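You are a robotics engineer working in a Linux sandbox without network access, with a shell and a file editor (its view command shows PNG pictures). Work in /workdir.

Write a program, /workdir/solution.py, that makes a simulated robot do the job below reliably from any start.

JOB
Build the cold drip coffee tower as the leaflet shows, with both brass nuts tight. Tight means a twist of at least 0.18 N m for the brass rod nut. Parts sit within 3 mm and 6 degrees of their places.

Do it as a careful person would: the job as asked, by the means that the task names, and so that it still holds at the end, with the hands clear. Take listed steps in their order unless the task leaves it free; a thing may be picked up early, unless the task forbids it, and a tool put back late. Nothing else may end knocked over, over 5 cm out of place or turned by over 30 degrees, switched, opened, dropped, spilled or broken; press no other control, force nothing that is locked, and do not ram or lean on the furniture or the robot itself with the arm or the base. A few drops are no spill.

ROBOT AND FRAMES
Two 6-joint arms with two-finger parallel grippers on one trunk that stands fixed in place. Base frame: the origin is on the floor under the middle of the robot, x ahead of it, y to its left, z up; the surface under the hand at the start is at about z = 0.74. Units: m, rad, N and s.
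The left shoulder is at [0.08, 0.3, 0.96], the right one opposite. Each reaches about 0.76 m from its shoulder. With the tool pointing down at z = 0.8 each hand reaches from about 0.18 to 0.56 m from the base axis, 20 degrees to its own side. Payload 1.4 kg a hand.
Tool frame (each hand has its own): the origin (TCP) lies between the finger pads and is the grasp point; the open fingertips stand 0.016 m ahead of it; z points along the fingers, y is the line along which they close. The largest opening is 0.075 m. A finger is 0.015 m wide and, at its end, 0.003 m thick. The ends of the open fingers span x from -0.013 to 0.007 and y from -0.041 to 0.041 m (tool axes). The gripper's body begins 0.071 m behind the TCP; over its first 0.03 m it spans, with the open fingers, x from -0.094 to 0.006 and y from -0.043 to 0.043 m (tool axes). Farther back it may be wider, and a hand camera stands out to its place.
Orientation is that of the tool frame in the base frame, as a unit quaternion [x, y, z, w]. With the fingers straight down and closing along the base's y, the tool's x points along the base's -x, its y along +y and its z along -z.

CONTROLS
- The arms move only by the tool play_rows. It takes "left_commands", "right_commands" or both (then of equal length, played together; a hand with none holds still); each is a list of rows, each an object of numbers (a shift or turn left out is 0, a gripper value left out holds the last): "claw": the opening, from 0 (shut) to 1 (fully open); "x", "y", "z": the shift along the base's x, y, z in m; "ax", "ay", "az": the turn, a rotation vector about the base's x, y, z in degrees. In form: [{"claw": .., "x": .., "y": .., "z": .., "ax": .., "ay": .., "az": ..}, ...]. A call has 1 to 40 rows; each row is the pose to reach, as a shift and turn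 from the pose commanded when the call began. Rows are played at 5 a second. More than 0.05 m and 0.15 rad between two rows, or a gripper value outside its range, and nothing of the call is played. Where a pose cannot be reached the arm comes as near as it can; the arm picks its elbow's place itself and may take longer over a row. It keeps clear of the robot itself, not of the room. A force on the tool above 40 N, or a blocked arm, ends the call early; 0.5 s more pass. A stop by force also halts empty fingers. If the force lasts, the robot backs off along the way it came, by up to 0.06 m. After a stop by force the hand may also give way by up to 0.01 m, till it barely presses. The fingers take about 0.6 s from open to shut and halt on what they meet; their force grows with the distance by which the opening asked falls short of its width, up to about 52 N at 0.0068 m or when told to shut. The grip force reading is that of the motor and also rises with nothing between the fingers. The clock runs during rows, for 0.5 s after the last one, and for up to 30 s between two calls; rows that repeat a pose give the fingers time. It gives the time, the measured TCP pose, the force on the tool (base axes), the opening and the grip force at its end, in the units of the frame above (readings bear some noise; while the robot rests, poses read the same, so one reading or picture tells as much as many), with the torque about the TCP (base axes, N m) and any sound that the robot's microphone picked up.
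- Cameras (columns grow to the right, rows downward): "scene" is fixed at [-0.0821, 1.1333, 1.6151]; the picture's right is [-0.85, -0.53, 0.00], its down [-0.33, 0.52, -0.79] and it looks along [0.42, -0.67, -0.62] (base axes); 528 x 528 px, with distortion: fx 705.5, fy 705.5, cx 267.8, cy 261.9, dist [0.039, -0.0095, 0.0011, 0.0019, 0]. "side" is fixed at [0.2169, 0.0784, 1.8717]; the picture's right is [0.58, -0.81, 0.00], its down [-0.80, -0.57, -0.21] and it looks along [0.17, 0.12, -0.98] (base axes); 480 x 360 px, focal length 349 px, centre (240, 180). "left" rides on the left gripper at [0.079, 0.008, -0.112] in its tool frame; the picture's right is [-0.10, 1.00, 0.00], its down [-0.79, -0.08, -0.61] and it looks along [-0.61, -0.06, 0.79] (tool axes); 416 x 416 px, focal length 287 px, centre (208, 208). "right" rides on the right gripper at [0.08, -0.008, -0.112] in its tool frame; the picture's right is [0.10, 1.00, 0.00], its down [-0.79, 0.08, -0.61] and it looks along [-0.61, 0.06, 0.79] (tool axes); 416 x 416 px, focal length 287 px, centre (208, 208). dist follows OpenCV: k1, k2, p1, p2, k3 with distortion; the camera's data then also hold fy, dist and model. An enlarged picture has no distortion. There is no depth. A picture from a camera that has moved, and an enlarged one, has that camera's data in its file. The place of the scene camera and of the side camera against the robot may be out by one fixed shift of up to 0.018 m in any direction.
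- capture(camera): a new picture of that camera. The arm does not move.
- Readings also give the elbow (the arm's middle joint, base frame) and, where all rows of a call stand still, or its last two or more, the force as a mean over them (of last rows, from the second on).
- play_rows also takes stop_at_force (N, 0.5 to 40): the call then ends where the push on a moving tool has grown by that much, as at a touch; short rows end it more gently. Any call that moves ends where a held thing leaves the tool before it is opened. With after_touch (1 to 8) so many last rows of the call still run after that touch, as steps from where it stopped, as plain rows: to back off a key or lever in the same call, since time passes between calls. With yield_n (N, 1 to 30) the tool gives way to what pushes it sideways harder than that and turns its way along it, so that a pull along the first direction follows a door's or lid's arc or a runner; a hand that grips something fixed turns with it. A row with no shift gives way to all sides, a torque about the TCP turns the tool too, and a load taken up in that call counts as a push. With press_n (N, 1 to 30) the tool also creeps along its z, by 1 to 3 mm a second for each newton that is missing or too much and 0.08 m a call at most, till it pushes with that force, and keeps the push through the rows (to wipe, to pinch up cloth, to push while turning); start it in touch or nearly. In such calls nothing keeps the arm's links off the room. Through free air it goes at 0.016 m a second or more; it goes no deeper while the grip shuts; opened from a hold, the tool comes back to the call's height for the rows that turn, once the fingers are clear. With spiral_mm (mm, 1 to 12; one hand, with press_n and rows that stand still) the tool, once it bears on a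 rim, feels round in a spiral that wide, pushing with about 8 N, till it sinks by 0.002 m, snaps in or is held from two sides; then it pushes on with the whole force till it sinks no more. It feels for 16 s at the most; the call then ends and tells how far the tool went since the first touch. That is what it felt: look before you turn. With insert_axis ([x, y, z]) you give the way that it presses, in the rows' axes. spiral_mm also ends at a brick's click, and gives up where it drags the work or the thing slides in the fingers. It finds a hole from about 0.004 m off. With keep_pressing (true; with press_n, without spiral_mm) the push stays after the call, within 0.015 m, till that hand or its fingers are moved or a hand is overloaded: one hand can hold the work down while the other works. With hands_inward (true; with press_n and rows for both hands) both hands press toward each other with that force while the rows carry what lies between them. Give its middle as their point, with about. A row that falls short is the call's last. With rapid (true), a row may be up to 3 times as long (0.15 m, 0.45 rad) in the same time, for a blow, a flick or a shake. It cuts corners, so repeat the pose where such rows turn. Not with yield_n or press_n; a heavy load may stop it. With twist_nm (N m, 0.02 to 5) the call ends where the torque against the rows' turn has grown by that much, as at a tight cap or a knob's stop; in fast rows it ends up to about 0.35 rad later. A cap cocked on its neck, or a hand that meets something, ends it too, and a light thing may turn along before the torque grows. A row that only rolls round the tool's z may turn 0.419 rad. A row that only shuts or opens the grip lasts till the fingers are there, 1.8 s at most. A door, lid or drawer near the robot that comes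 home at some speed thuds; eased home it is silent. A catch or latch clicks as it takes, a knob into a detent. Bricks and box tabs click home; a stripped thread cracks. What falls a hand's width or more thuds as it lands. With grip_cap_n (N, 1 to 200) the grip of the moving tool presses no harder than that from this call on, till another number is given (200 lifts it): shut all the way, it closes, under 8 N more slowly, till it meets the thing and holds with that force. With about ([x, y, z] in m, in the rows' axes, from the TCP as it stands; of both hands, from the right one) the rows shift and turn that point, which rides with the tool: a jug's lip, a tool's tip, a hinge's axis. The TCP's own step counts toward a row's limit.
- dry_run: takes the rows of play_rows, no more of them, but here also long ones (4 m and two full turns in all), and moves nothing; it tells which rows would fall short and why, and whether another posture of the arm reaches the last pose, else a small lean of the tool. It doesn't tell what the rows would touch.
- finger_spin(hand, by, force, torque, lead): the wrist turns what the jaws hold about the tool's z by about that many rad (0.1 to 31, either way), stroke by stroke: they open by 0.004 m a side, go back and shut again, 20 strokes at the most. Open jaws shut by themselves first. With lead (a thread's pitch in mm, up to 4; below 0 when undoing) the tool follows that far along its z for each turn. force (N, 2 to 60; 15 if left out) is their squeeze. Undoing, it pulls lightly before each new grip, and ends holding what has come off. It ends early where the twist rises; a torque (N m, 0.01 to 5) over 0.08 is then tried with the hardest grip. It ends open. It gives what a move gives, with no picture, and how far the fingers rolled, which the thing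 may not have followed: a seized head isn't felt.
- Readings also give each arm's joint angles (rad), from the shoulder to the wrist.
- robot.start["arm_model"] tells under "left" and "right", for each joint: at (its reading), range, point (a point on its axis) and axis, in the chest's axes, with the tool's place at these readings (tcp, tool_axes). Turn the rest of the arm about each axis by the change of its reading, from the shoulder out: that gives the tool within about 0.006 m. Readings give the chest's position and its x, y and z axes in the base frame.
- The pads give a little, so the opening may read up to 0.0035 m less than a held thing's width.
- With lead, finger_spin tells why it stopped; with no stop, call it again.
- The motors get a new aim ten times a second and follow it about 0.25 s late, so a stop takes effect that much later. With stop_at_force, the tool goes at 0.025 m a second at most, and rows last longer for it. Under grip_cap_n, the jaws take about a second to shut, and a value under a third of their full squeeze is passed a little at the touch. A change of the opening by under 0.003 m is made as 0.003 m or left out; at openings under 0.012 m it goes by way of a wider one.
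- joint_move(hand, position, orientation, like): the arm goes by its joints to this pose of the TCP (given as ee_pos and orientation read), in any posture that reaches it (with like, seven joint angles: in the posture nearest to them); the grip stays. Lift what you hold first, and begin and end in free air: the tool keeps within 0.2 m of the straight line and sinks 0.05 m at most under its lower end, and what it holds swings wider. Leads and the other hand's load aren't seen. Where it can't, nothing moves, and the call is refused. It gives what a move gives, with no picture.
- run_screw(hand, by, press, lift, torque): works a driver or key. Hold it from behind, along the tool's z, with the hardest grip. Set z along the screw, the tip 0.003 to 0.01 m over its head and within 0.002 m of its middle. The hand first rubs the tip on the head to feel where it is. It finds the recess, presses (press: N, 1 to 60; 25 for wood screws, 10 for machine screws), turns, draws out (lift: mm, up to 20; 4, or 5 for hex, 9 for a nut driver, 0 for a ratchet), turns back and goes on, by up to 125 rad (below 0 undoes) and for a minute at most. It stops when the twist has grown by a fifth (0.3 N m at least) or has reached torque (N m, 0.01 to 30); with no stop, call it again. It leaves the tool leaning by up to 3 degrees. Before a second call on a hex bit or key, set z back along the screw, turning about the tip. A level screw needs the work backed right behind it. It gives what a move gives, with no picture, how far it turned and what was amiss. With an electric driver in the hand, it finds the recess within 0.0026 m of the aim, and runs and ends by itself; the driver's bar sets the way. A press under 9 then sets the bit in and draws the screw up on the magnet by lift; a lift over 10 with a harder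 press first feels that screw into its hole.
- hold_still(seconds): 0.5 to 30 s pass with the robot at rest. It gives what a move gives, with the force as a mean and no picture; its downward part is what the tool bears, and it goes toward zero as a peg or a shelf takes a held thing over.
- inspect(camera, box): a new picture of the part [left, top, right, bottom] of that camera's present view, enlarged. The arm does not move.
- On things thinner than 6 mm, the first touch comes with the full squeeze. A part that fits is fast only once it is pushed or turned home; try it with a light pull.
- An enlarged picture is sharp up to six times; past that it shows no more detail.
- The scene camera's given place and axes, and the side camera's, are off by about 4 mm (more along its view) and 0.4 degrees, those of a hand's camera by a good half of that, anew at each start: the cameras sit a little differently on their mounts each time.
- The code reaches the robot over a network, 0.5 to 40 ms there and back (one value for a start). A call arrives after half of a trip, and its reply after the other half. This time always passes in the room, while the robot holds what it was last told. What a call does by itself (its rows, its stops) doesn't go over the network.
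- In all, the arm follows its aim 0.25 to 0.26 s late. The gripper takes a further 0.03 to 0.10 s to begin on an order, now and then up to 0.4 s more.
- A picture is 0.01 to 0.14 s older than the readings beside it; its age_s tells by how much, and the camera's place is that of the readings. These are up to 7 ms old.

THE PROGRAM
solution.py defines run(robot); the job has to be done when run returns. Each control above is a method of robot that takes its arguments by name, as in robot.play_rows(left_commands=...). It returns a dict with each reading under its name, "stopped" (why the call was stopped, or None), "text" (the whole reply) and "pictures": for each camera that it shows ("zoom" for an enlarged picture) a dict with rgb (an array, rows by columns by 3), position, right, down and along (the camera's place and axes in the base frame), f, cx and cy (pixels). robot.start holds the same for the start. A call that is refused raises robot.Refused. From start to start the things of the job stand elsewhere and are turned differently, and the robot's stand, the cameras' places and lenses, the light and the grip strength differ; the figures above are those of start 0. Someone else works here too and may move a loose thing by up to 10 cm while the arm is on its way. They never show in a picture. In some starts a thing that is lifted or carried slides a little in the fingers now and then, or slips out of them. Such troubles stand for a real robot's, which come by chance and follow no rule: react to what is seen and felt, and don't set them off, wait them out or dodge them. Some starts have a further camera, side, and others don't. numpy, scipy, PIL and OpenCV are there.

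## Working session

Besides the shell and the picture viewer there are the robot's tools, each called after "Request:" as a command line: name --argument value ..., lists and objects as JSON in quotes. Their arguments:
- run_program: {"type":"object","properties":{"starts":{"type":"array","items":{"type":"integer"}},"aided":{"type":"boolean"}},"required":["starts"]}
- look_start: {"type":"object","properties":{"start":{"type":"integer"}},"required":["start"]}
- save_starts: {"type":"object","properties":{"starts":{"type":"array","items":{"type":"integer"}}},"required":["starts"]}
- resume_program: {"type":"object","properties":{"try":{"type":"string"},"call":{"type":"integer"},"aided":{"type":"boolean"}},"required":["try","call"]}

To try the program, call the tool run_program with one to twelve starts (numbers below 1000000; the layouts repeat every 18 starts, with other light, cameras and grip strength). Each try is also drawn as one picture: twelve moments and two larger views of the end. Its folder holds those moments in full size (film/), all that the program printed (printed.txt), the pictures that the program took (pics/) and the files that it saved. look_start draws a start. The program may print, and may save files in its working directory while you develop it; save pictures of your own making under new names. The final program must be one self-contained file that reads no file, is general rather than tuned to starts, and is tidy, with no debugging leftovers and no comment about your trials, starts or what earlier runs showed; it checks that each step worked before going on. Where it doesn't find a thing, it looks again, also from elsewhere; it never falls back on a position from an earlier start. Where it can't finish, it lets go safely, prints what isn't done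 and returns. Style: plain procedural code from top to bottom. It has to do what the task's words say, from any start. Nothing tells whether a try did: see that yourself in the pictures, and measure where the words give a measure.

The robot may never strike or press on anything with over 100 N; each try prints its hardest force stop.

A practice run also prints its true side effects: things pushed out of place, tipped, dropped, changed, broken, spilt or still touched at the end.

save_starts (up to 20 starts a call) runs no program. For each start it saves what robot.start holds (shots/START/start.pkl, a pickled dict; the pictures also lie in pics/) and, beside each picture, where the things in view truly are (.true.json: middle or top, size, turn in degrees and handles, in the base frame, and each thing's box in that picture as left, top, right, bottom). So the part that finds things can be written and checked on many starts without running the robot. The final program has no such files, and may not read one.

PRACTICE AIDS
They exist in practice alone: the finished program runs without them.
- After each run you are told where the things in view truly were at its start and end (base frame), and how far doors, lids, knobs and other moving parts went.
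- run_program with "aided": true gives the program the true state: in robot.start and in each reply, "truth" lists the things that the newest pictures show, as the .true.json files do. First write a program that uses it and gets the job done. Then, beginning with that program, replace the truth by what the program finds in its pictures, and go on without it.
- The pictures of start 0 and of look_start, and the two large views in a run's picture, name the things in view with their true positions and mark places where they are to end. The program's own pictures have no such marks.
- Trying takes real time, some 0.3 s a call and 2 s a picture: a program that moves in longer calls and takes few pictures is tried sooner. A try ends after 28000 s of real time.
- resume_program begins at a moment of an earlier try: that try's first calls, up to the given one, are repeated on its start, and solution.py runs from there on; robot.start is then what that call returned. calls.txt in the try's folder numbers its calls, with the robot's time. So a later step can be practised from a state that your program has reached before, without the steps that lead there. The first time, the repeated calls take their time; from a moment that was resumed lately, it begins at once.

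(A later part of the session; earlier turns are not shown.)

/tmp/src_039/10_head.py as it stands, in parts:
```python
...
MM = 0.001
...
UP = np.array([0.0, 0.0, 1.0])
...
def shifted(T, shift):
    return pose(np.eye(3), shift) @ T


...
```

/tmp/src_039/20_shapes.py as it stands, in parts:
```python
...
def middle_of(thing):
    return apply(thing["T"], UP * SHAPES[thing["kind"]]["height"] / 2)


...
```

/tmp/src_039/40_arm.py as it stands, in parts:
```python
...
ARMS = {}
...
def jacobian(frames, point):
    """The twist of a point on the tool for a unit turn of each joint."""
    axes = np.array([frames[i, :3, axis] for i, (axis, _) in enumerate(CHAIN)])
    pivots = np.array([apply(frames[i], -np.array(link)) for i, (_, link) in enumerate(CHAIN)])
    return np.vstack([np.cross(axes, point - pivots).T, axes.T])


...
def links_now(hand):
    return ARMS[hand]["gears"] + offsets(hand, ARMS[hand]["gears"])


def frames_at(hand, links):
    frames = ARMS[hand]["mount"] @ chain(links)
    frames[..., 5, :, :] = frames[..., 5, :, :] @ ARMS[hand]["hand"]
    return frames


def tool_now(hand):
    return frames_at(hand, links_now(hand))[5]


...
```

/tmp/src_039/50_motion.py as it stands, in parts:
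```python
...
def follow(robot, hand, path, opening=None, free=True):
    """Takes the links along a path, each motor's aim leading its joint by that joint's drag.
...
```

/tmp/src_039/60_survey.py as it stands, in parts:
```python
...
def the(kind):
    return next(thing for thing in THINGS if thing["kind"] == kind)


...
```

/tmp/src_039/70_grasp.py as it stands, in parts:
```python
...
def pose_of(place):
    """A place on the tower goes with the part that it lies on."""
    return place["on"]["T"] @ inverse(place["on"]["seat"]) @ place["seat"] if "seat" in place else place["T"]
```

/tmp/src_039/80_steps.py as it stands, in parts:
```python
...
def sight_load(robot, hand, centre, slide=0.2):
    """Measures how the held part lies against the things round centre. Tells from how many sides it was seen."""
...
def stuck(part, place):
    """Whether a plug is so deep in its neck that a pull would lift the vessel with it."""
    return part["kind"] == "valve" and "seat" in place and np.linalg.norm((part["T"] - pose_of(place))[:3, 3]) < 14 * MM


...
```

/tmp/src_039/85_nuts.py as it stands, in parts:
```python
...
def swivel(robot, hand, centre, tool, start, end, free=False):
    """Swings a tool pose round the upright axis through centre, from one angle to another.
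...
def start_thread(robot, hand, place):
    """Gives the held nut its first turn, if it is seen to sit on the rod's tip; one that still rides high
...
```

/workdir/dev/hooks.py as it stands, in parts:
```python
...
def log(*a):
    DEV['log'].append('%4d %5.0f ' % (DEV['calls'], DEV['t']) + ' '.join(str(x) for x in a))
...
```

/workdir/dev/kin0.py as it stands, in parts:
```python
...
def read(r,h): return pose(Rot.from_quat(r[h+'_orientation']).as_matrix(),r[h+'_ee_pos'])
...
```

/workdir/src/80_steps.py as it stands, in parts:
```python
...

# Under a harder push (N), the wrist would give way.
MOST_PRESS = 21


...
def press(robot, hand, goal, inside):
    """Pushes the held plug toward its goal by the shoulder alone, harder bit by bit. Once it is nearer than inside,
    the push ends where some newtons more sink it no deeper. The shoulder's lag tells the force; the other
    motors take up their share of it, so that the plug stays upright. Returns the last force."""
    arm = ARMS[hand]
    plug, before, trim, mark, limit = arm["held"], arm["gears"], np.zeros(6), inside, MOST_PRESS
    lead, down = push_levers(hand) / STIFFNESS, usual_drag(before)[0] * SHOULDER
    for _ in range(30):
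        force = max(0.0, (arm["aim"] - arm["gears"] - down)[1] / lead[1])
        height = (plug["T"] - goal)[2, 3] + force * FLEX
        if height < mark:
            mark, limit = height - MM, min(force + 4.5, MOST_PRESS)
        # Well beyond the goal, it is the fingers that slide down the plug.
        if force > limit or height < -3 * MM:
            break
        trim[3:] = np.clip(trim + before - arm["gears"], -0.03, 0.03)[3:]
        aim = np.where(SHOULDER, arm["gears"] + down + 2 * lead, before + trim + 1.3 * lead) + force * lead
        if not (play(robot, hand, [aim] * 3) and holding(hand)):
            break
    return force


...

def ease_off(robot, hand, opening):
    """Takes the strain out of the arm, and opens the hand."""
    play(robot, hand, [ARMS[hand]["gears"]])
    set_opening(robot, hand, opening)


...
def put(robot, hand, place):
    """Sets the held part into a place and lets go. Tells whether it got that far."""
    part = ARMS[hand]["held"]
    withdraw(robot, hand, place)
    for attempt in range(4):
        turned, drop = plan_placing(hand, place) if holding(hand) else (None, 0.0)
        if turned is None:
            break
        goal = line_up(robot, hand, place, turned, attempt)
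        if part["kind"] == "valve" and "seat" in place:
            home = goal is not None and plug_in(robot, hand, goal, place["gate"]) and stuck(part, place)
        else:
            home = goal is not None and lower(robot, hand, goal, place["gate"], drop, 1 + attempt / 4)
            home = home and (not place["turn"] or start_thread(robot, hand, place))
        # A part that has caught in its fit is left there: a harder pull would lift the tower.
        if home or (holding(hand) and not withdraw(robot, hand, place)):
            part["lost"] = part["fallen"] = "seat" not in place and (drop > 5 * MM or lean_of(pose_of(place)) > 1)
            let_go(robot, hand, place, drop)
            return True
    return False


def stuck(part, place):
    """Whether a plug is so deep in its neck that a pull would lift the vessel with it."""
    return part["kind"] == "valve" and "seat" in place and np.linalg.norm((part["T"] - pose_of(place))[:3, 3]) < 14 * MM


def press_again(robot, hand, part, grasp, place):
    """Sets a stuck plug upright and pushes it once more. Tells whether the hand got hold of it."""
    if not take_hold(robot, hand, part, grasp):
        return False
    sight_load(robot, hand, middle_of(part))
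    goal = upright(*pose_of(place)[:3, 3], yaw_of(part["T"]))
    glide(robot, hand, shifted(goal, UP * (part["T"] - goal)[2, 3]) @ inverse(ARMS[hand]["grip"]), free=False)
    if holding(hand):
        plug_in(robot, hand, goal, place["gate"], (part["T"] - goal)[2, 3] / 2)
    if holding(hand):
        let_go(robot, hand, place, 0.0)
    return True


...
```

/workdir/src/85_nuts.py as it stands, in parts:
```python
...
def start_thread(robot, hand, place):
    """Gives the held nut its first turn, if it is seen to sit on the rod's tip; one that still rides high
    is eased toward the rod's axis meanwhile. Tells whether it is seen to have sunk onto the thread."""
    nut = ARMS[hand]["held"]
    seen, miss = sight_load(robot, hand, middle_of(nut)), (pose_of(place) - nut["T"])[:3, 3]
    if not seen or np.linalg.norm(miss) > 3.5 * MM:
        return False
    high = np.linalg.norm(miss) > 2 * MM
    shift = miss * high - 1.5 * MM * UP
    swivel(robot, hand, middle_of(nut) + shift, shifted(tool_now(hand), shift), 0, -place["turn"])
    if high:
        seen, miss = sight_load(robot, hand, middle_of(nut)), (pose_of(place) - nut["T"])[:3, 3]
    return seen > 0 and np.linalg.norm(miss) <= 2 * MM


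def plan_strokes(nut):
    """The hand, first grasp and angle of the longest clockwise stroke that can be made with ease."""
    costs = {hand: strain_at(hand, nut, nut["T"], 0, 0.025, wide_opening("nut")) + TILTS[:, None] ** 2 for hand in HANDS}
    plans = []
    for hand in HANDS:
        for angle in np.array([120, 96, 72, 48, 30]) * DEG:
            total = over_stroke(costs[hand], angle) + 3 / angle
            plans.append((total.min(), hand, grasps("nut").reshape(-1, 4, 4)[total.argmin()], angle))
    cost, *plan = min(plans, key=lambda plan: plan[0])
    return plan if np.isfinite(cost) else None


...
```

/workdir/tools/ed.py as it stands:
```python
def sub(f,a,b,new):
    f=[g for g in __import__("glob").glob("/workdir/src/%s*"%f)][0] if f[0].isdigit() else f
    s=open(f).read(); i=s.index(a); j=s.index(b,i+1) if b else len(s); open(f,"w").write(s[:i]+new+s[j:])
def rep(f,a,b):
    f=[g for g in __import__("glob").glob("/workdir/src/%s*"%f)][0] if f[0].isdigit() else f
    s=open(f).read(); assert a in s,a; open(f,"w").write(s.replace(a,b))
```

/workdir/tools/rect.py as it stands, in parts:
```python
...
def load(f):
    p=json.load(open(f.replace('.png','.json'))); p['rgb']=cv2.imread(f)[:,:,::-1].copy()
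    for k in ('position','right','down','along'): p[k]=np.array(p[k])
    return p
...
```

```bash
cd /workdir && grep -E "STEP|plan |False|MOVED|found|NUDGE|OFF|PRESS|SOUND|TEXT" runs/039_start303/log.txt | grep -v " dip \|bring_obs" | cut -c1-130; grep -h "PRESS" runs/039_*/log.txt | cut -c1-100
```

```text
  81   167 ==== STEP 0 ('mat', 'base', 0, 20, 24, 24) real 245
  81   167 plan mat [771.9 423.4 740. ] None 2.0s
 113   230 plan mat [459.3 447.9 740. ] ('left', 'tilt 39', True) 3.1s
 157   289 ==== STEP 1 ('beaker', 'base', 0, 29, 29, 29) real 334
 157   289 plan beaker [ 696.6 -438.5  740. ] ('right', 'tilt 56', True) 1.2s
 201   354 ==== STEP 2 ('long', 'base', 1, 20, 200, 200) real 389
 201   354 plan long [714.8 192.1 740. ] ('left', 'tilt 60', True) 2.2s
 248   426 ==== STEP 3 ('long', 'base', -1, 20, 200, 200) real 455
 248   426 plan long [ 550.9 -324.6  740. ] ('right', 'tilt 60', True) 2.5s
 292   494 ==== STEP 4 ('yoke', 'base', 0, 108, 200, 200) real 514
 292   494 plan yoke [596.1 277.1 740. ] ('left', 'tilt 48', True) 6.6s
 339   554 ==== STEP 5 ('cup', 'yoke', 0, 102, 118, 118) real 572
 339   554 plan cup [493.8 -32.9 740. ] ('left', 'tilt 48', True) 7.9s
 345   571  found True [401.1  -7.  768. ] [0. 0. 1.] 0.88
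 345   571 MOVED
 346   574 pick False
 346   574 plan cup [400.8  -6.8 740. ] ('left', 'tilt 48', True) 4.0s
 361   598 line_up False
 361   598 put False
 373   613 seated False
 380   627  found False [602.7  24.4 868.7] [-0.1 -0.   1. ] 0.00
 380   627 find_again False
 401   639  found True [401.4  -9.3 768. ] [0. 0. 1.] 0.90
 401   639 plan cup [401.4  -9.3 740. ] ('left', 'tilt 48', True) 4.5s
 438   707 ==== STEP 6 ('sieve', 'cup', 0, 105.5, 121, 158) real 728
 438   707 plan sieve [ 483.3 -153.9  740. ] ('left', 'tilt 48', True) 2.5s
 482   772 ==== STEP 7 ('spreader', 'cup', 0, 152, 158, 158) real 787
 482   772 plan spreader [ 486.2 -240.   740. ] ('right', 'tilt 52', True) 2.5s
 524   836 ==== STEP 8 ('short', 'base', 1, 118, 200, 200) real 835
 524   836 plan short [534.4 426.4 740. ] ('left', 'tilt 48', True) 3.0s
 577   910 ==== STEP 9 ('short', 'base', -1, 118, 200, 200) real 920
 577   910 plan short [ 475.5 -344.7  740. ] ('right', 'tilt 56', True) 1.9s
 634   984 seated False
 634   984 plan short [616.1 -48.9 857.3] ('right', 'tilt 56', True) 4.5s
 682  1050 ==== STEP 10 ('yoke', 'base', 0, 180, 200, 200) real 1090
 682  1050 plan yoke [ 657.  -192.1  740. ] ('right', 'tilt 52', True) 2.5s
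 746  1130 ==== STEP 11 ('nut', 'base', 1, 197.5, 200, 200) real 1175
 746  1130 plan nut [473.6 179.1 740. ] ('left', 'tilt 48', True) 1.7s
 801  1216 SOUND thud
 801  1216 TEXT heard: thud
 813  1227 seated False
 820  1239  found True [501.5  24.3 748. ] [0. 0. 1.] 0.62
 824  1250 plan nut [501.5  24.3 740. ] ('left', 'tilt 48', True) 2.4s
 870  1309 start_thread False
 897  1342 start_thread False
 926  1378 start_thread False
 966  1425 start_thread False
 968  1430 put False
 986  1455  found True [477.3 418.3 748. ] [0. 0. 1.] 0.73
 990  1469 plan nut [477.3 418.3 756. ] ('left', 'tilt 52', False) RIGHT [ 0.  0. -1.] 90 2.7s
1019  1509  found True [446.6 413.8 752.5] [0.1 1.  0. ] 0.73
1023  1521 plan nut [446.  405.8 752.5] ('left', 'tilt 38', False) RIGHT [0.1 1.  0. ] 0 3.7s
1060  1584  poise False 20 [-6.9  3.4  0.   0.5  1.9  0.1] h 4.5 el 2.49
1060  1584 line_up False
1061  1585 plan_placing False 0.0
1061  1585 put False
1061  1585 plan_placing False 0.0
1061  1585 put False
1061  1585 plan_placing False 0.0
1061  1585 put False
1061  1585 plan_placing False 0.0
1061  1585 put False
1061  1585 plan_placing False 0.0
1061  1585 put False
1061  1585 plan_placing False 0.0
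1061  1585 put False
1061  1585 plan_placing False 0.0
1061  1585 put False
1061  1585 plan_placing False 0.0
1061  1585 put False
1061  1585 plan_placing False 0.0
1061  1585 put False
1061  1585 plan_placing False 0.0
1061  1585 put False
1061  1585 plan_placing False 0.0
1061  1585 put False
1061  1585 plan_placing False 0.0
1061  1585 put False
1061  1585 plan_placing False 0.0
1061  1585 put False
1061  1585 plan_placing False 0.0
1061  1585 put False
1061  1585 plan_placing False 0.0
1061  1585 put False
1061  1585 plan_placing False 0.0
1061  1585 put False
1061  1585 plan_placing False 0.0
1061  1585 put False
1061  1585 plan_placing False 0.0
1061  1585 put False
1061  1585 plan_placing False 0.0
1061  1585 put False
1061  1585 plan_placing False 0.0
1061  1585 put False
1061  1585 plan_placing False 0.0
1061  1585 put False
1061  1585 plan_placing False 0.0
1061  1585 put False
1061  1585 plan_placing False 0.0
1061  1585 put False
1061  1585 plan_placing False 0.0
1061  1585 put False
1061  1585 plan_placing False 0.0
1061  1585 put False
1061  1585 plan_placing False 0.0
1061  1585 put False
1061  1585 plan_placing False 0.0
1061  1585 put False
1061  1585 plan_placing False 0.0
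1061  1585 put False
1061  1585 plan_placing False 0.0
1061  1585 put False
1061  1585 plan_placing False 0.0
1061  1585 put False
1061  1585 plan_placing False 0.0
1061  1585 put False
1061  1585 plan_placing False 0.0
1061  1585 put False
1061  1585 plan_placing False 0.0
1061  1585 put False
1061  1585 plan_placing False 0.0
1061  1585 put False
1061  1585 plan_placing False 0.0
1061  1585 put False
1061  1585 plan_placing False 0.0
1061  1585 put False
1062  1589 plan_placing False 0.0
1062  1589 put False
1062  1589 plan_placing False 0.0
1062  1589 put False
1062  1589 plan_placing False 0.0
1062  1589 put False
1062  1589 plan_placing False 0.0
1062  1589 put False
1062  1589 plan_placing False 0.0
1062  1589 put False
1062  1589 plan_placing False 0.0
1062  1589 put False
1062  1589 plan_placing False 0.0
1062  1589 put False
1062  1589 plan_placing False 0.0
1062  1589 put False
1062  1589 plan_placing False 0.0
1062  1589 put False
1062  1589 plan_placing False 0.0
1062  1589 put False
1062  1589 plan_placing False 0.0
1062  1589 put False
1062  1589 plan_placing False 0.0
1062  1589 put False
1062  1589 plan_placing False 0.0
1062  1589 put False
1062  1589 plan_placing False 0.0
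1062  1589 put False
1062  1589 plan_placing False 0.0
1062  1589 put False
1062  1589 plan_placing False 0.0
1062  1589 put False
1062  1589 plan_placing False 0.0
1062  1589 put False
1062  1589 plan_placing False 0.0
1062  1589 put False
1062  1589 plan_placing False 0.0
1062  1589 put False
1062  1589 plan_placing False 0.0
1062  1589 put False
1062  1589 plan_placing False 0.0
1062  1589 put False
1062  1589 plan_placing False 0.0
1062  1589 put False
1062  1589 plan_placing False 0.0
1062  1589 put False
1062  1589 plan_placing False 0.0
1062  1589 put False
1062  1589 plan_placing False 0.0
1062  1589 put False
1081  1622  found True [383.1 116.7 748. ] [0. 0. 1.] 0.96
1085  1634 plan nut [383.1 116.7 740. ] ('left', 'tilt 48', True) 2.8s
1347  2104 look_at False
1349  2104 tighten False
1393  2161 find_tower False
1400  2176 ==== STEP 12 ('nut', 'base', -1, 197.5, 200, 200) real 2921
1400  2176 plan nut [722.3 135.3 740. ] ('left', 'tilt 52', True) 1.7s
1671  2678 ==== STEP 13 ('flask', 'yoke', 0, 174, 190, 190) real 3825
1671  2678 plan flask [481.8 103.6 740. ] ('left', 'tilt 48', True) 4.5s
1679  2700 pick False
1679  2700 plan flask [469.2 100.4 740. ] ('right', 'tilt 56', True) 4.5s
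1743  2792 ==== STEP 14 ('valve', 'flask', 0, 178, 193, 260) real 3932
1743  2792 plan valve [ 585.6 -444.2  740. ] ('right', 'tilt 68', True) 0.9s
1798  2870 PRESS 16.4 14 [ 15.3  11.2 -24.8   0.7  -1.1   0.1]
1816  2892 line_up False
1832  2910 line_up False
1848  2928 line_up False
1848  2928 put False
1865  2950 plan valve [ 446.7 -145.4  740. ] ('left', 'tilt 64', True) 2.2s
1871  2964  found True [ 416.3 -155.9  792. ] [0. 0. 1.] 0.89
1871  2964 MOVED
1872  2966 pick False
1872  2966 plan valve [ 416.3 -156.   740. ] ('left', 'tilt 64', True) 3.0s
1941  3054 PRESS 6.9 5 [  1.4  -0.6 -14.2   0.6   1.3   0.1]
1948  3060 ==== STEP 15 ('lid', 'flask', 0, 254, 260, 281) real 4228
1948  3060 plan lid [457.1 292.7 740. ] ('left', 'tilt 52', True) 3.2s
1984  3116 find_tower False
1989  3122 find_tower False
1994  3128 find_tower False
2003  3138 find_tower False
2022  3163  OFF flask 2 [-0.6 -1. ] true None None lag [12, 7]
2028  3171  OFF cup 2 [-0.8  1.7] true None None lag [-4, 9]
2028  3171 NUDGE cup right 116 [ 0.8  0.9  1.8 -0.9  0.3 -1.5] 0.0062
2039  3201  OFF cup 2 [-0.8  0.9] true None None lag [14, 9]
2044  3205  OFF cup 2 [-1.   0.7] true None None lag [21, 9]
2049  3209  OFF cup 2 [-1.2  1. ] true None None lag [24, 9]
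2054  3212  OFF cup 2 [-1.1  1.1] true None None lag [30, 9]
2059  3216  OFF cup 2 [-1.   1.5] true None None lag [25, 9]
2064  3220  OFF cup 2 [-1.   1.5] true None None lag [30, 9]
2069  3224  OFF cup 2 [-0.8  0.9] true None None lag [26, 9]
2074  3228  OFF cup 2 [-1.1  0.2] true None None lag [28, 9]
2082  3245  OFF cup 2 [-0.9  1.5] true None None lag [-2, 10]
2088  3253  OFF beaker 2 [-4.1  2.5] true None None lag [-8, -16]
2088  3253 NUDGE beaker right 149 [ 0.6  0.9  1.8 -0.7 -0.2 -1.7] 0.0066
2100  3285  OFF beaker 2 [-3.6  1.8] true None None lag [8, 3]
2105  3288  OFF beaker 2 [-3.5  1.8] true None None lag [15, 3]
2110  3291  OFF beaker 2 [-3.6  1.8] true None None lag [21, 3]
2115  3294  OFF beaker 2 [-3.5  1.8] true None None lag [24, 3]
2120  3298  OFF beaker 2 [-3.4  1.9] true None None lag [22, 3]
2125  3301  OFF beaker 2 [-3.4  1.8] true None None lag [27, 3]
2130  3304  OFF beaker 2 [-3.5  1.8] true None None lag [27, 3]
2135  3307  OFF beaker 2 [-3.3  1.6] true None None lag [29, 3]
2140  3311  OFF beaker 2 [-2.8  1.3] true None None lag [33, 3]
2145  3314  OFF beaker 2 [-2.4  1. ] true None None lag [35, 3]
2150  3317  OFF beaker 2 [-1.2 -0.1] true None None lag [34, 3]
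2155  3320  OFF beaker 2 [-0.1 -1.2] true None None lag [32, 3]
2163  3335  OFF beaker 2 [-0.4 -0.5] true None None lag [13, 9]
1134  1964 PRESS 5.6 5 [  1.6   1.4 -12.4  -1.    1.2   0. ]
1148  1970 PRESS 15.0 12 [  4.3  -2.2 -24.9   1.3   1.8   0. ]
1126  1939 PRESS 18.6 15 [  5.8   4.4 -22.9  -1.3   2.3   0. ]
1168  1992 PRESS 11.4 7 [-0.   2.7 -5.9 -0.3  0.6  0.2]
1798  2870 PRESS 16.4 14 [ 15.3  11.2 -24.8   0.7  -1.1   0.1]
1941  3054 PRESS 6.9 5 [  1.4  -0.6 -14.2   0.6   1.3   0.1]
1195  2018 PRESS 22.5 17 [  5.4   2.3 -21.5  -1.4   2.3  -0.1]
1245  2080 PRESS 21.6 13 [ -0.8   0.  -11.6  -1.1   1.5   0.2]
1123  1912 PRESS 6.3 6 [  2.    0.9 -13.7  -0.6   1.9   0.1]
1174  1980 PRESS 21.8 17 [  3.7  -0.  -22.    1.3   3.2   0.2]
1119  1992 PRESS 22.7 16 [  2.7   2.3 -24.9  -1.1   3.1   0.3]
```

```bash
cd /workdir && L=runs/039_start303/log.txt; awk '$1>=1760 && $1<=1850' $L | grep -v "dip\|opening" | cut -c1-135 | head -48; echo; awk '$1>=785 && $1<=824' $L | cut -c1-150 | head -24; echo; awk '$1>=1318 && $1<=1349' $L | grep -v opening | cut -c1-130 | head -20
```

```text
1760  2830 bring_observer False
1763  2830  refit valve 2 [ -3.2   0.  272.3] lean [ 0.9 -0.2] yaw -17.9 moved [ 1.3 -2.2  0.2 -0.2 -0.4 -0. ] le 0.88/0.8 [ 0.5 -1.3 -
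1771  2841  poise True 8 [-0.4  0.6 -0.   0.2  0.1  0.3] h 12.2 el 1.12
1774  2841  refit valve 2 [ -1.1   0.5 272.4] lean [-1.4  0.3] yaw -17.6 moved [-0.5  0.8  0.2  0.3  0.1  0. ] le 0.83/0.8 [ 0.5 -1.6 -
1775  2844  poise True 1 [ 0.3 -0.  -0.   0.2 -0.1 -0.1] h 12.6 el 1.12
1778  2844  refit valve 2 [ -2.3  -1.4 272.7] lean [-1.  1.] yaw -18.1 moved [-0.  -0.4  0.  -0.4 -0.2 -0. ] le 0.90/0.8 [ 0.4 -1.6 -0.
1782  2852  poise True 4 [ 0.5  0.2  0.  -0.1 -0.2 -0. ] h 7.9 el 1.45
1785  2856   push [-0.2  1.3 -4.1] dq [ 3  7  1 -1  2 -1] lag [-3 35  5 19 -3  1] [-0.1, -1.0, 2.4]
1786  2857   push [-0.4  1.6 -4.5] dq [ 4  8  0  0  3 -1] lag [-3 48 11 33 -5  3] [-1.5, -1.9, 3.9]
1787  2858   push [-0.6  1.8 -4.8] dq [ 4  8 -1  2  4 -2] lag [-4 62 20 58 -9  4] [-2.6, -2.6, 6.9]
1788  2859   push [ 1.   1.  -6.5] dq [ 2 13 -3 -1  2 -4] lag [ -1  72  31  85 -12   8] [-7.5, -4.2, 5.4]
1789  2860   push [ 2.3  1.3 -9.5] dq [ 0 21 -2 -7  0 -5] lag [  1  79  36 110 -12  13] [-6.2, -3.9, 7.9]
1790  2861   push [  2.2   2.7 -14.6] dq [ 2 30 -2 -9  0 -3] lag [ -1  85  40 133 -13  16] [-4.1, -2.1, 10.2]
1791  2862   push [  3.    2.5 -17. ] dq [ 2 35 -3 -9  0 -3] lag [  0  94  45 153 -13  19] [-6.2, -3.5, 10.6]
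1792  2864   push [  2.7   2.7 -17.8] dq [ 2 35 -3 -9  0 -3] lag [  0 108  51 179 -14  21] [-7.2, -4.0, 12.2]
1793  2865   push [  2.    3.4 -19.1] dq [ 4 37 -4 -4  1 -3] lag [ -2 121  61 206 -15  24] [-7.8, -3.8, 13.9]
1794  2866   push [  2.5   4.6 -19.9] dq [  5  41  -5 -10   1  -2] lag [ -3 131  70 235 -16  26] [-6.6, -4.4, 16.4]
1795  2867   push [  5.3   5.6 -20.2] dq [  4  49  -9 -23   1  -2] lag [ -1 138  80 269 -17  28] [-6.0, -5.0, 17.0]
1796  2868   push [  9.1   7.6 -21. ] dq [  3  61 -12 -48   1   0] lag [  0 140  87 306 -18  28] [-4.5, -3.9, 16.5]
1797  2869   push [ 13.9   9.  -22.5] dq [  1  77 -19 -70   1   0] lag [  2 139  96 333 -18  27] [-4.4, -3.1, 17.9]
1798  2870   push [ 15.3  11.2 -24.8] dq [  3  85 -13 -95   1   0] lag [  0 146  89 355 -19  27] [-3.5, -1.9, 18.2]
1798  2870 PRESS 16.4 14 [ 15.3  11.2 -24.8   0.7  -1.1   0.1]
1804  2878  refit valve 0 [ -2.   -1.3 280. ] lean [-1.8  2.8] yaw -17.4 moved [ 0.6 -1.   3.2  0.5 -3.3  0. ] le 0.34/0.8 [ 0.  -1.4 -
1805  2882 bring_observer False
1808  2882  refit valve 0 [ -1.9  -1.9 277.4] lean [2.6 1.8] yaw -17.6 moved [ 0.9 -1.1  0.7 -3.  -0.4 -0. ] le 0.25/0.9 [ 0.5 -1.1  0.
1809  2886 bring_observer False
1812  2886  refit valve 0 [ -4.4  -2.7 278.6] lean [1.1 2.5] yaw -17.6 moved [ 0.4 -3.7  1.9 -2.  -1.7 -0. ] le 0.26/0.8 [ 0.8 -0.7 -1.
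1813  2892 bring_observer False
1816  2892  refit valve 0 [ -4.   -2.2 279.6] lean [-0.4  3.6] yaw -17.6 moved [ 0.2 -3.1  2.9 -1.1 -3.4 -0. ] le 0.12/0.8 [ 0.2 -1.3 -
1816  2892 line_up False
1820  2895  refit valve 0 [ -2.9  -1.1 279.2] lean [-0.7  3. ] yaw -18.2 moved [ 0.8 -3.5  2.  -0.9 -3.2  0. ] le 0.13/0.8 [ 0.2 -1.5 -
1821  2900 bring_observer False
1824  2900  refit valve 0 [ -0.9  -0.3 278.5] lean [0.5 2.3] yaw -18.1 moved [ 1.1 -1.3  1.3 -1.7 -2.  -0. ] le 0.28/0.8 [ 1.  -0.9 -0.
1825  2904 bring_observer False
1828  2904  refit valve 0 [ -0.2  -1.4 279. ] lean [-0.4  2.7] yaw -18.0 moved [ 2.4 -1.2  1.8 -1.  -2.8  0. ] le 0.33/0.8 [ 0.7 -0.3 -
1829  2910 bring_observer False
1832  2910  refit valve 0 [ -2.3  -0.2 278.7] lean [-1.  3.] yaw -18.0 moved [ 0.4 -2.6  1.5 -0.6 -3.4  0. ] le 0.09/0.8 [ 0.  -1.8 -0.
1832  2910 line_up False
1836  2914  refit valve 0 [ -5.4  -2.7 279.5] lean [0.4 3.2] yaw -18.2 moved [-0.  -3.5  1.6 -1.5 -2.9  0. ] le 0.11/0.8 [ 0.1 -1.9 -0.
1837  2918 bring_observer False
1840  2918  refit valve 0 [ -1.   -3.9 279.1] lean [-0.4  3.4] yaw -18.0 moved [ 3.   0.1  1.3 -0.9 -3.4  0. ] le 0.29/0.8 [ 1.   0.  -
1841  2923 bring_observer False
1844  2923  refit valve 0 [ -5.3  -2.5 279.3] lean [0.2 2.9] yaw -18.0 moved [-0.2 -3.   1.5 -1.2 -2.8  0. ] le 0.27/0.8 [ 1.  -1.3 -1.
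1845  2928 bring_observer False
1848  2928  refit valve 0 [ -4.3  -3.6 279. ] lean [-0.6  3.5] yaw -18.0 moved [ 1.3 -2.8  1.2 -0.7 -3.6 -0. ] le 0.11/0.8 [ 0.4 -1.4 -
1848  2928 line_up False
1848  2928 put False

 790  1204  poise True 7 [-0.2  0.2  0.  -0.1 -0.1  0.1] h 7.4 el 1.39
 793  1204  refit nut 2 [ 69.6   0.  207. ] lean [-0.1 -0.5] yaw -71.9 moved [ 0.1 -0.4 -0.4  0.5  1.4 -0. ] le 0.79/0.8 [ 0.9 -1.9 -0.7] ri 0.73/0.6 
 795  1209  dip True 2 0.7 dq [ 0 15  1  0  0 -2] lag [ 6 32  2  2 16  2]
 795  1209  lower True 2 [-0.4 -0.3  0.7  0.4  1.4  0.1] F [-4.0, 1.1, 1.9]
 798  1209  refit nut 2 [ 69.    0.2 199.1] lean [-0.   0.7] yaw -71.8 moved [ 0.2 -0.7  1.  -0.4 -2.1  0. ] le 0.74/0.8 [ 1.1 -1.8  0.1] ri 0.72/0.5 
 799  1214 start_thread True
 801  1216 SOUND thud
 801  1216 TEXT heard: thud
 801  1216  opening (0.036000000000000004,) 0.0356 0.0
 802  1218 put True
 805  1218  refit nut 0 [ 70.3   0.5 197.5] lean [0. 0.] yaw -117.9 moved [0. 0. 0. 0. 0. 0.] le 0.00/1.0 [ 1.3 -1.3 -0.2] ri 0.00/1.0 [ 1.2 -1.3  0.1
 806  1222 bring_observer False
 809  1222  refit nut 0 [ 70.2  -0.1 197.5] lean [0. 0.] yaw -117.8 moved [0. 0. 0. 0. 0. 0.] le 0.00/1.0 [ 1.  -0.9  0. ] ri 0.00/1.0 [ 1.1 -2.2 -0.1
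 810  1227 bring_observer False
 813  1227  refit nut 0 [ 69.9   0.1 197.5] lean [0. 0.] yaw -117.7 moved [0. 0. 0. 0. 0. 0.] le 0.00/1.0 [ 1.1 -1.6 -0. ] ri 0.00/1.0 [1.3 0.3 1.1] s
 813  1227 seated False
 820  1239  found True [501.5  24.3 748. ] [0. 0. 1.] 0.62
 820  1239 find_again True
 820  1239 search_for True
 824  1250 WAYUP 1.0
 824  1250 plan nut [501.5  24.3 740. ] ('left', 'tilt 48', True) 2.4s

1325  2074  stroke 72 0.0 [4, 1, 8, 3] 0.08 0.0242
1330  2080  refit nut 1 [ 69.8  -0.1 190.2] lean [0. 0.] yaw -0.0 moved [ 0.1 -0.1 -0.5  0.   0.   0. ] le 1.00/0.7 [ 1.2 -1.1  0.
1335  2089  stroke 72 0.0 [3, 3, 0, 5] 0.06 0.0247
1342  2100  stroke 0 0.0 [] 0.05 0.0
1347  2104  refit nut 1 [ 69.7   0.1 188.8] lean [-0.5 -2.8] yaw 0.4 moved [ 0.6 -0.1 -1.2  0.5  2.8 -0. ] le 0.55/0.7 [ 0.8 -4.2 
1347  2104  refit nut 2 [ 69.1   1.4 188.8] lean [  3.1 -10.2] yaw 0.7 moved [-0.4 -0.3 -0.2 -0.4  2.   0. ] le 0.95/0.7 [ 0.  -0.
1347  2104 look_at False
1347  2104 bring_observer False
1349  2104  refit nut 2 [ 69.7  -0.  188.6] lean [-0.2 -3. ] yaw 0.8 moved [ 0.  -0.3 -1.4  0.2  3.   0. ] le 0.63/0.7 [ 0.6 -3.6 
1349  2104 seated True
1349  2104 tighten False
1349  2104 strokes ('left', 'tilt 56', 72)
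```

```bash
cd /workdir && L=runs/039_start303/log.txt; grep " base " $L | head -2 | cut -c1-200; python3 - <<'E'
import pickle,numpy as np,glob
for k in (0,11,12,13,14,15,16):
    s=pickle.load(open('runs/039_start303/state%02d.pkl'%k,'rb')); b=[t for t in s[1] if t['kind']=='base'][0]['T']; print(k,(b[:2,3]*1e3).round(1),round(np.degrees(np.arctan2(b[1,0],b[0,0])),1))
for d in sorted(glob.glob('runs/03[2459]_*')):
    try:
        B=[[t for t in pickle.load(open(d+'/state%02d.pkl'%k,'rb'))[1] if t['kind']=='base'][0]['T'] for k in (11,12,13)]
        print(d[5:], *['%4.1f %5.1f |'%(np.linalg.norm((b-a)[:2,3])*1e3, np.degrees(np.arctan2(*(np.linalg.inv(a)@b)[1::-1,0]))) for a,b in zip(B,B[1:])], (B[0][:2,3]*1e3).round())
    except Exception as e: print(d,e)
E
awk '$1>=1335 && $1<=1400' $L | grep -v opening | cut -c1-130 | grep -v "refit"; awk '$1>=1620 && $1<=1671' $L | grep -v opening | cut -c1-130 | grep -v refit; sed -n 1335,1343p runs/039_start303/calls.txt | cut -c1-200
```

```text
  64    90 stock before [] leaf 0.20 base 0.88 yoke 0.98 yoke 0.97 long 1.00 long 1.00 shor 1.00 shor 0.97 lid 0.84 mat 1.00 spre 0.90 valv 0.85 flas 0.64 beak 0.69 cup 0.84 nut 0.96 nut 0.97 siev 0.8
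  81   167 stock before [] leaf 0.36 base 0.86 yoke 0.96 yoke 0.97 long 1.00 long 0.99 shor 0.99 shor 0.97 lid 0.84 mat 1.00 spre 0.88 valv 0.87 flas 0.74 beak 0.74 cup 0.87 nut 0.95 nut 0.96 siev 0.8
0 [613.7  23.2] 91.2
11 [613.4  23.4] 91.1
12 [585.1  25.5] 69.7
13 [577.3  23.3] 62.9
14 [576.9  23.6] 62.7
15 [577.   23.5] 62.7
16 [576.8  23.2] 62.6
032_start126  1.4  -0.2 |  1.5   1.6 | [457. 168.]
032_start128  1.3  -0.7 |  1.3   0.2 | [507. 114.]
032_start129  1.5   0.4 |  0.9   0.1 | [507. 113.]
032_start131  0.3   0.0 |  1.1  -0.3 | [402. 218.]
032_start132  3.4  -2.4 |  0.5  -0.5 | [448.  58.]
032_start133  1.8  -1.4 |  6.9  -4.3 | [501. 116.]
032_start135  0.4   0.1 |  1.7   0.4 | [456. -47.]
032_start136  0.7  -0.2 |  1.0  -0.1 | [446.  65.]
034_start137  1.4   0.7 |  1.1  -0.4 | [463. -97.]
034_start138  1.7   0.5 |  1.6  -0.3 | [461. -34.]
034_start139  1.5   0.1 |  1.4  -0.1 | [508.   5.]
034_start140  0.9  -0.2 |  0.4  -0.2 | [461. -45.]
034_start145  1.7   0.6 |  0.7   0.5 | [ 509. -137.]
034_start148  0.8  -0.6 |  0.4  -0.7 | [458.  59.]
034_start152  0.3  -0.2 |  0.6   0.2 | [460.  68.]
034_start231  8.5  -7.1 |  1.9  -1.6 | [614.  25.]
035_start142  1.9  -0.4 |  0.5  -0.4 | [457. -86.]
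035_start143  0.4   0.0 |  0.2  -0.1 | [ 456. -139.]
035_start144  0.4  -0.5 |  1.7  -0.3 | [457. 168.]
035_start147  2.0  -0.8 |  1.7   0.5 | [508. 113.]
035_start149  1.7  -0.0 |  1.3  -0.4 | [402. 218.]
035_start153  0.1   0.1 |  0.3  -0.2 | [456. -47.]
035_start155  0.3   0.1 |  2.3   0.2 | [464. -96.]
035_start249  4.0  -3.9 |  0.9   0.4 | [613.  24.]
039_start300  1.9   0.2 |  1.3   0.5 | [461. -35.]
039_start301  2.2   0.3 |  1.4  -0.2 | [508.   7.]
039_start302  1.0  -0.3 |  0.6   0.5 | [461. -45.]
039_start303 28.3 -21.3 |  8.2  -6.8 | [613.  23.]
039_start304 17.5 -12.7 |  0.5  -0.3 | [458. -86.]
039_start305  1.0   0.4 |  0.7  -0.0 | [ 455. -137.]
039_start306  1.5   0.1 |  1.3   0.2 | [457. 169.]
039_start307  0.9   0.3 |  0.3  -0.4 | [ 509. -139.]
1335  2089  stroke 72 0.0 [3, 3, 0, 5] 0.06 0.0247
1342  2100  stroke 0 0.0 [] 0.05 0.0
1347  2104 look_at False
1347  2104 bring_observer False
1349  2104 seated True
1349  2104 tighten False
1349  2104 strokes ('left', 'tilt 56', 72)
1361  2124  stroke 72 0.24 [10, 4, 18, 30, 28, 31] 0.39 0.0242
1375  2142  stroke 24 0.25 [31, 33, 31, 32, 30] 0.42 0.0242
1387  2157  stroke 30 0.22 [20, 27, 29, 26] 0.36 0.0242
1393  2161 find_tower False
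1395  2170 bring_observer False
1398  2176 bring_observer False
1400  2176 seated True
1400  2176 tighten True
1400  2176 ==== STEP 12 ('nut', 'base', -1, 197.5, 200, 200) real 2921
1400  2176 plan nut [722.3 135.3 740. ] ('left', 'tilt 52', True) 1.7s
1629  2624  stroke 40 0.28 [23, 26, 42] 0.52 0.0242
1647  2649  stroke 96 0.11 [18, 20, 16, 15, 22, 19, 23, 24, 22] 0.32 0.0242
1656  2663  stroke 18 0.38 [51] 0.62 0.0246
1666  2674  stroke 10 0.4 [54] 0.64 0.0242
1671  2678 seated True
1671  2678 tighten True
1671  2678 ==== STEP 13 ('flask', 'yoke', 0, 174, 190, 190) real 3825
1671  2678 plan flask [481.8 103.6 740. ] ('left', 'tilt 48', True) 4.5s
1335 2089.1 s play_rows
1336 2089.8 s play_rows
1337 2090.9 s play_rows
1338 2094.6 s play_rows
1339 2096.0 s play_rows
1340 2097.3 s play_rows
1341 2098.6 s play_rows
1342 2099.9 s play_rows
1343 2100.6 s play_rows
```

```bash
cd /workdir && python3 - <<'E'
import glob,re
import numpy as np
out=[]
for f in sorted(glob.glob('runs/03[2459]_*/log.txt')):
    L=open(f).read().split('\n')
    for i,l in enumerate(L):
        if 'start_thread' in l:
            j=i-1; r=[]
            while 'refit nut' in L[j] or 'find_tower' in L[j]:
                if 'refit' in L[j]:
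                    v=[float(x) for x in re.findall(r'-?\d+\.?\d*',L[j].split('[')[1])[:3]]; r.insert(0,(round(abs(v[0])-70,1),v[1],round(v[2]-197.5,1)))
                j-=1
            s=[x for x in L[i:i+16] if 'seated' in x][:1]
            out.append((round(float(np.linalg.norm(r[0])),1),f[5:17],l.split()[-1],r,s and s[0].split()[-1]))
for o in sorted(out)[-28:]: print(*o)
print(len(out),[o[0] for o in sorted(out)[:-28:4]])
E
```

```text
1.0 032_start136 True [(0.6, -0.8, -0.1)] True
1.0 034_start139 True [(0.7, -0.7, 0.1)] True
1.0 035_start142 True [(1.0, 0.1, 0.3)] True
1.0 035_start149 True [(0.9, -0.4, -0.1)] True
1.0 039_start300 True [(0.7, -0.7, 0.0)] True
1.1 032_start131 True [(0.2, -1.1, 0.0)] True
1.1 032_start132 True [(0.9, -0.5, 0.4)] True
1.1 034_start148 True [(1.1, -0.2, 0.0)] True
1.1 034_start152 True [(0.7, -0.9, 0.0)] True
1.1 039_start302 True [(0.3, -1.1, -0.1)] True
1.1 039_start304 True [(1.1, -0.1, 0.1)] True
1.2 032_start133 True [(0.7, -0.4, 0.9)] True
1.2 035_start149 True [(-0.4, -1.1, 0.2)] True
1.3 035_start143 True [(1.0, 0.0, 0.9)] True
1.3 035_start147 True [(1.2, -0.2, 0.4)] True
1.3 035_start155 True [(0.6, -1.1, 0.0)] True
1.4 034_start231 True [(1.1, -0.8, 0.4)] True
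1.4 035_start143 True [(0.7, 0.2, 1.2)] True
1.4 035_start144 True [(0.6, -1.3, 0.1)] True
1.6 035_start249 True [(0.6, -1.5, -0.1)] True
1.9 039_start303 True [(-1.0, 0.2, 1.6)] False
2.4 039_start303 False [(0.5, -0.1, 2.3), (1.7, -5.2, 2.6)] []
2.5 034_start231 False [(-0.2, 0.7, 2.4), (-7.7, -0.1, 2.6)] True
2.8 039_start301 True [(-0.8, -1.7, 2.1), (0.5, -0.2, -0.6)] True
2.9 039_start303 False [(0.6, -1.4, 2.5), (2.6, -5.8, 2.7)] []
3.0 039_start303 False [(0.7, 1.6, 2.4), (4.1, -6.7, 2.5)] []
3.1 034_start231 True [(-0.7, 1.7, 2.5), (0.6, -0.9, -0.2)] True
3.1 039_start303 False [(-1.3, -1.5, 2.4), (4.1, -7.8, 2.8)] []
70 [0.1, 0.4, 0.4, 0.5, 0.5, 0.6, 0.6, 0.7, 0.8, 0.9, 0.9]
```

```bash
cd /workdir && awk '/==== STEP 11/,/==== STEP 12/' runs/039_start304/log.txt | grep -v "opening\|refit" | tail -18 | cut -c1-140; python3 - <<'E'
exec(open('tools/ed.py').read())
rep('80','''# Under a harder push (N), the wrist would give way.
MOST_PRESS = 21
''','''# The hardest push (N) on the valve's plug.
MOST_PRESS = 22
# These parts sit loosely in each other, so their offsets could add up.
NESTED = ("cup", "sieve", "spreader")
''')
rep('80','''        # Well beyond the goal, it is the fingers that slide down the plug.
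        if force > limit or height < -3 * MM:
''','''        fingers_slide, wrist_gives = height < -3 * MM, (before - arm["gears"])[3] > 0.016
        if force > limit or fingers_slide or wrist_gives:
''')
sub('80','def stuck(','def press_again','''def stuck(part, place):
    """Whether a plug is so deep in its neck that a pull would lift the vessel with it."""
    offset = (part["T"] - pose_of(place))[:3, 3] * [0.5, 0.5, 1]
    return part["kind"] == "valve" and "seat" in place and np.linalg.norm(offset) < 14 * MM


''')
rep('80','def ease_off(','''def centre_load(robot, hand):
    """Swings the held part, which the shoulder's arc has left at one side of its fit, to the tower's axis."""
    part = ARMS[hand]["held"]
    for _ in range(3):
        links, miss = links_now(hand), (the("base")["T"] - part["T"])[:3, 3] * [1, 1, 0]
        if np.linalg.norm(miss) < 0.8 * MM:
            break
        J = jacobian(frames_at(hand, links), part["T"][:3, 3])[:3, 3:5] * [[1], [1], [0.3]]
        follow(robot, hand, [links + np.r_[0, 0, 0, np.linalg.lstsq(J, miss, rcond=None)[0], 0]], free=False)


def ease_off(''')
rep('80','''            home = home and (not place["turn"] or start_thread(robot, hand, place))
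''','''            home = home and (not place["turn"] or start_thread(robot, hand, place))
        if home and part["kind"] in NESTED and "seat" in place:
            centre_load(robot, hand)
''')
sub('85','    nut = ARMS[hand]["held"]\n    seen, miss','def plan_strokes','''    nut, weights = ARMS[hand]["held"], [1, 1, 1.6]
    seen, miss = sight_load(robot, hand, middle_of(nut)), (pose_of(place) - nut["T"])[:3, 3]
    if not seen or np.linalg.norm(miss) > 3.5 * MM:
        return False
    high = np.linalg.norm(miss * weights) > 2 * MM
    shift = miss * high - 1.5 * MM * UP
    swivel(robot, hand, middle_of(nut) + shift, shifted(tool_now(hand), shift), 0, -place["turn"])
    if high:
        seen, miss = sight_load(robot, hand, middle_of(nut)), (pose_of(place) - nut["T"])[:3, 3]
    return seen > 0 and np.linalg.norm(miss * weights) <= 2 * MM


''')
E
python3 - <<'E'
import glob,re
for f in sorted(glob.glob('/workdir/runs/03[459]_*/log.txt')):
    L=[l for l in open(f) if ' stroke ' in l or 'tighten' in l]
    o=[]
    for l in L:
        w=l.split()
        if 'tighten' in l: o.append(w[-1][0]+' |')
        elif float(w[4])>0.15: o.append('%s:%s'%(w[3],re.search(r'\[.*\]',l)[0].replace(', ',',')))
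    print(f[-20:-8],*o)
E
```

```text
 750  1276  stroke 96 0.02 [8] 0.1 0.0245
 760  1295  stroke 96 0.0 [6, 5, 3, 4, 6, 6] 0.08 0.0242
 772  1315  stroke 96 0.02 [7, 3, 2, 7, 5, 3] 0.05 0.0244
 782  1334  stroke 96 0.04 [7, 4, 9, 6, 10, 7] 0.11 0.0246
 790  1348  stroke 41 0.19 [18, 25, 25, 16] 0.23 0.0244
 798  1358  stroke 18 0.29 [35] 0.45 0.0241
 808  1370  stroke 26 0.18 [20, 24, 17] 0.2 0.0244
 816  1380  stroke 18 0.35 [41] 0.46 0.0244
 830  1398  stroke 76 0.16 [12, 13, 16, 16, 21, 22, 18] 0.26 0.0241
 838  1402 find_tower False
 838  1402 seated True
 838  1402 tighten False
 838  1402 strokes ('right', 'tilt 32', 120)
 848  1427  stroke 30 0.36 [15, 42] 0.55 0.0241
 857  1438  stroke 10 0.29 [35] 0.41 0.0248
 862  1441 seated True
 862  1441 tighten True
 862  1441 ==== STEP 12 ('nut', 'base', -1, 197.5, 200, 200) real 2081
034_start137 42:[12,26,31,35] 10:[34] T | 105:[2,2,4,8,27,26,28,37] 20:[19,43] T |
034_start138 48:[15,24,29,32,38] 96:[21,14,16,14,22,24,24,23,25,23] 30:[29,32,33,28] 31:[23,29,30,33,30] T | 98:[5,4,2,4,20,34] 10:[37] T |
034_start139 51:[7,19,31,39] 26:[22,28,37] T | 39:[11,34,37] 10:[36] T |
034_start140 38:[16,30,31,40] 13:[32,23] 10:[34] T | 86:[4,-1,3,22,23,35] 94:[12,7,12,14,19,19,24,24,26,21] 10:[37] T |
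034_start145 50:[11,20,30,31,31,34] 20:[2,33] T | 21:[27,32] 16:[23,10] 24:[13,28,32] 18:[19,13] 30:[12,45] T |
034_start148 99:[6,8,9,13,19,31,36] 10:[41] T | 38:[15,27,40] 10:[45] T |
034_start152 83:[3,8,10,22,32,36] 29:[21,18,40] T | 39:[8,31,34] 10:[33] T |
034_start231 72:[10,6,18,34,31,32] 13:[35,39] 10:[46] T | 62:[8,10,25,38] 10:[41] T |
035_start142 48:[13,18,27,19] 32:[23,27,41] 10:[45] T | 101:[7,7,9,10,23,31,32] 10:[35] T |
035_start143 37:[15,26,30,35] 10:[37] T | 96:[8,4,5,10,25,32] 10:[39] T |
035_start144 81:[5,5,9,19,35] 24:[17,27,34] T | 78:[5,4,8,26,33] 20:[7,33] T |
035_start147 39:[11,27,29,38] 10:[36] T | 49:[8,12,32] 22:[13,34] T |
035_start149 82:[-1,2,2,16,32] 16:[22,8] 29:[13,41] 10:[32] T | 81:[0,2,4,22,29,35] 17:[21,17] 42:[9,15,47] 10:[43] T |
035_start153 38:[15,29,30,36] 10:[37] T | 81:[5,3,5,18,31] 10:[35] T |
035_start155 39:[17,25,31,34] 13:[31,39] T | 82:[4,4,4,17,32] 10:[36] T |
035_start249 71:[13,13,22,32,30,32,34] 10:[41] 10:[38] T | 71:[10,6,16,32,26] 10:[46] 20:[21,44] T |
039_start300 41:[15,27,32,15] 18:[24,43] 25:[25,25,12] 32:[22,29,46] T | 81:[-1,3,4,18,30] 10:[34] T |
039_start301 52:[5,19,28,35] 10:[34] T | 36:[19,23,34] 10:[34] T |
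039_start302 56:[11,14,26,35] 30:[18,22,38] T | 90:[6,4,6,14,26,33] 10:[36] T |
039_start303 F | 72:[10,4,18,30,28,31] 24:[31,33,31,32,30] 30:[20,27,29,26] T | 40:[23,26,42] 18:[51] 10:[54] T |
039_start304 41:[18,25,25,16] 18:[35] 26:[20,24,17] 18:[41] 76:[12,13,16,16,21,22,18] F | 30:[15,42] 10:[35] T | 95:[4,4,5,9,27,37] 10:[45] T |
039_start305 39:[10,30,37] 10:[34] T | 99:[4,5,4,10,24,22,35] 14:[28,42] T |
039_start306 93:[4,4,3,10,21,15] 18:[34] 22:[13,42] T | 101:[3,5,3,2,17,34] 15:[27,36] T |
039_start307 40:[13,21,33] 16:[27,35] T | 37:[13,23,37] 10:[36] T |
```

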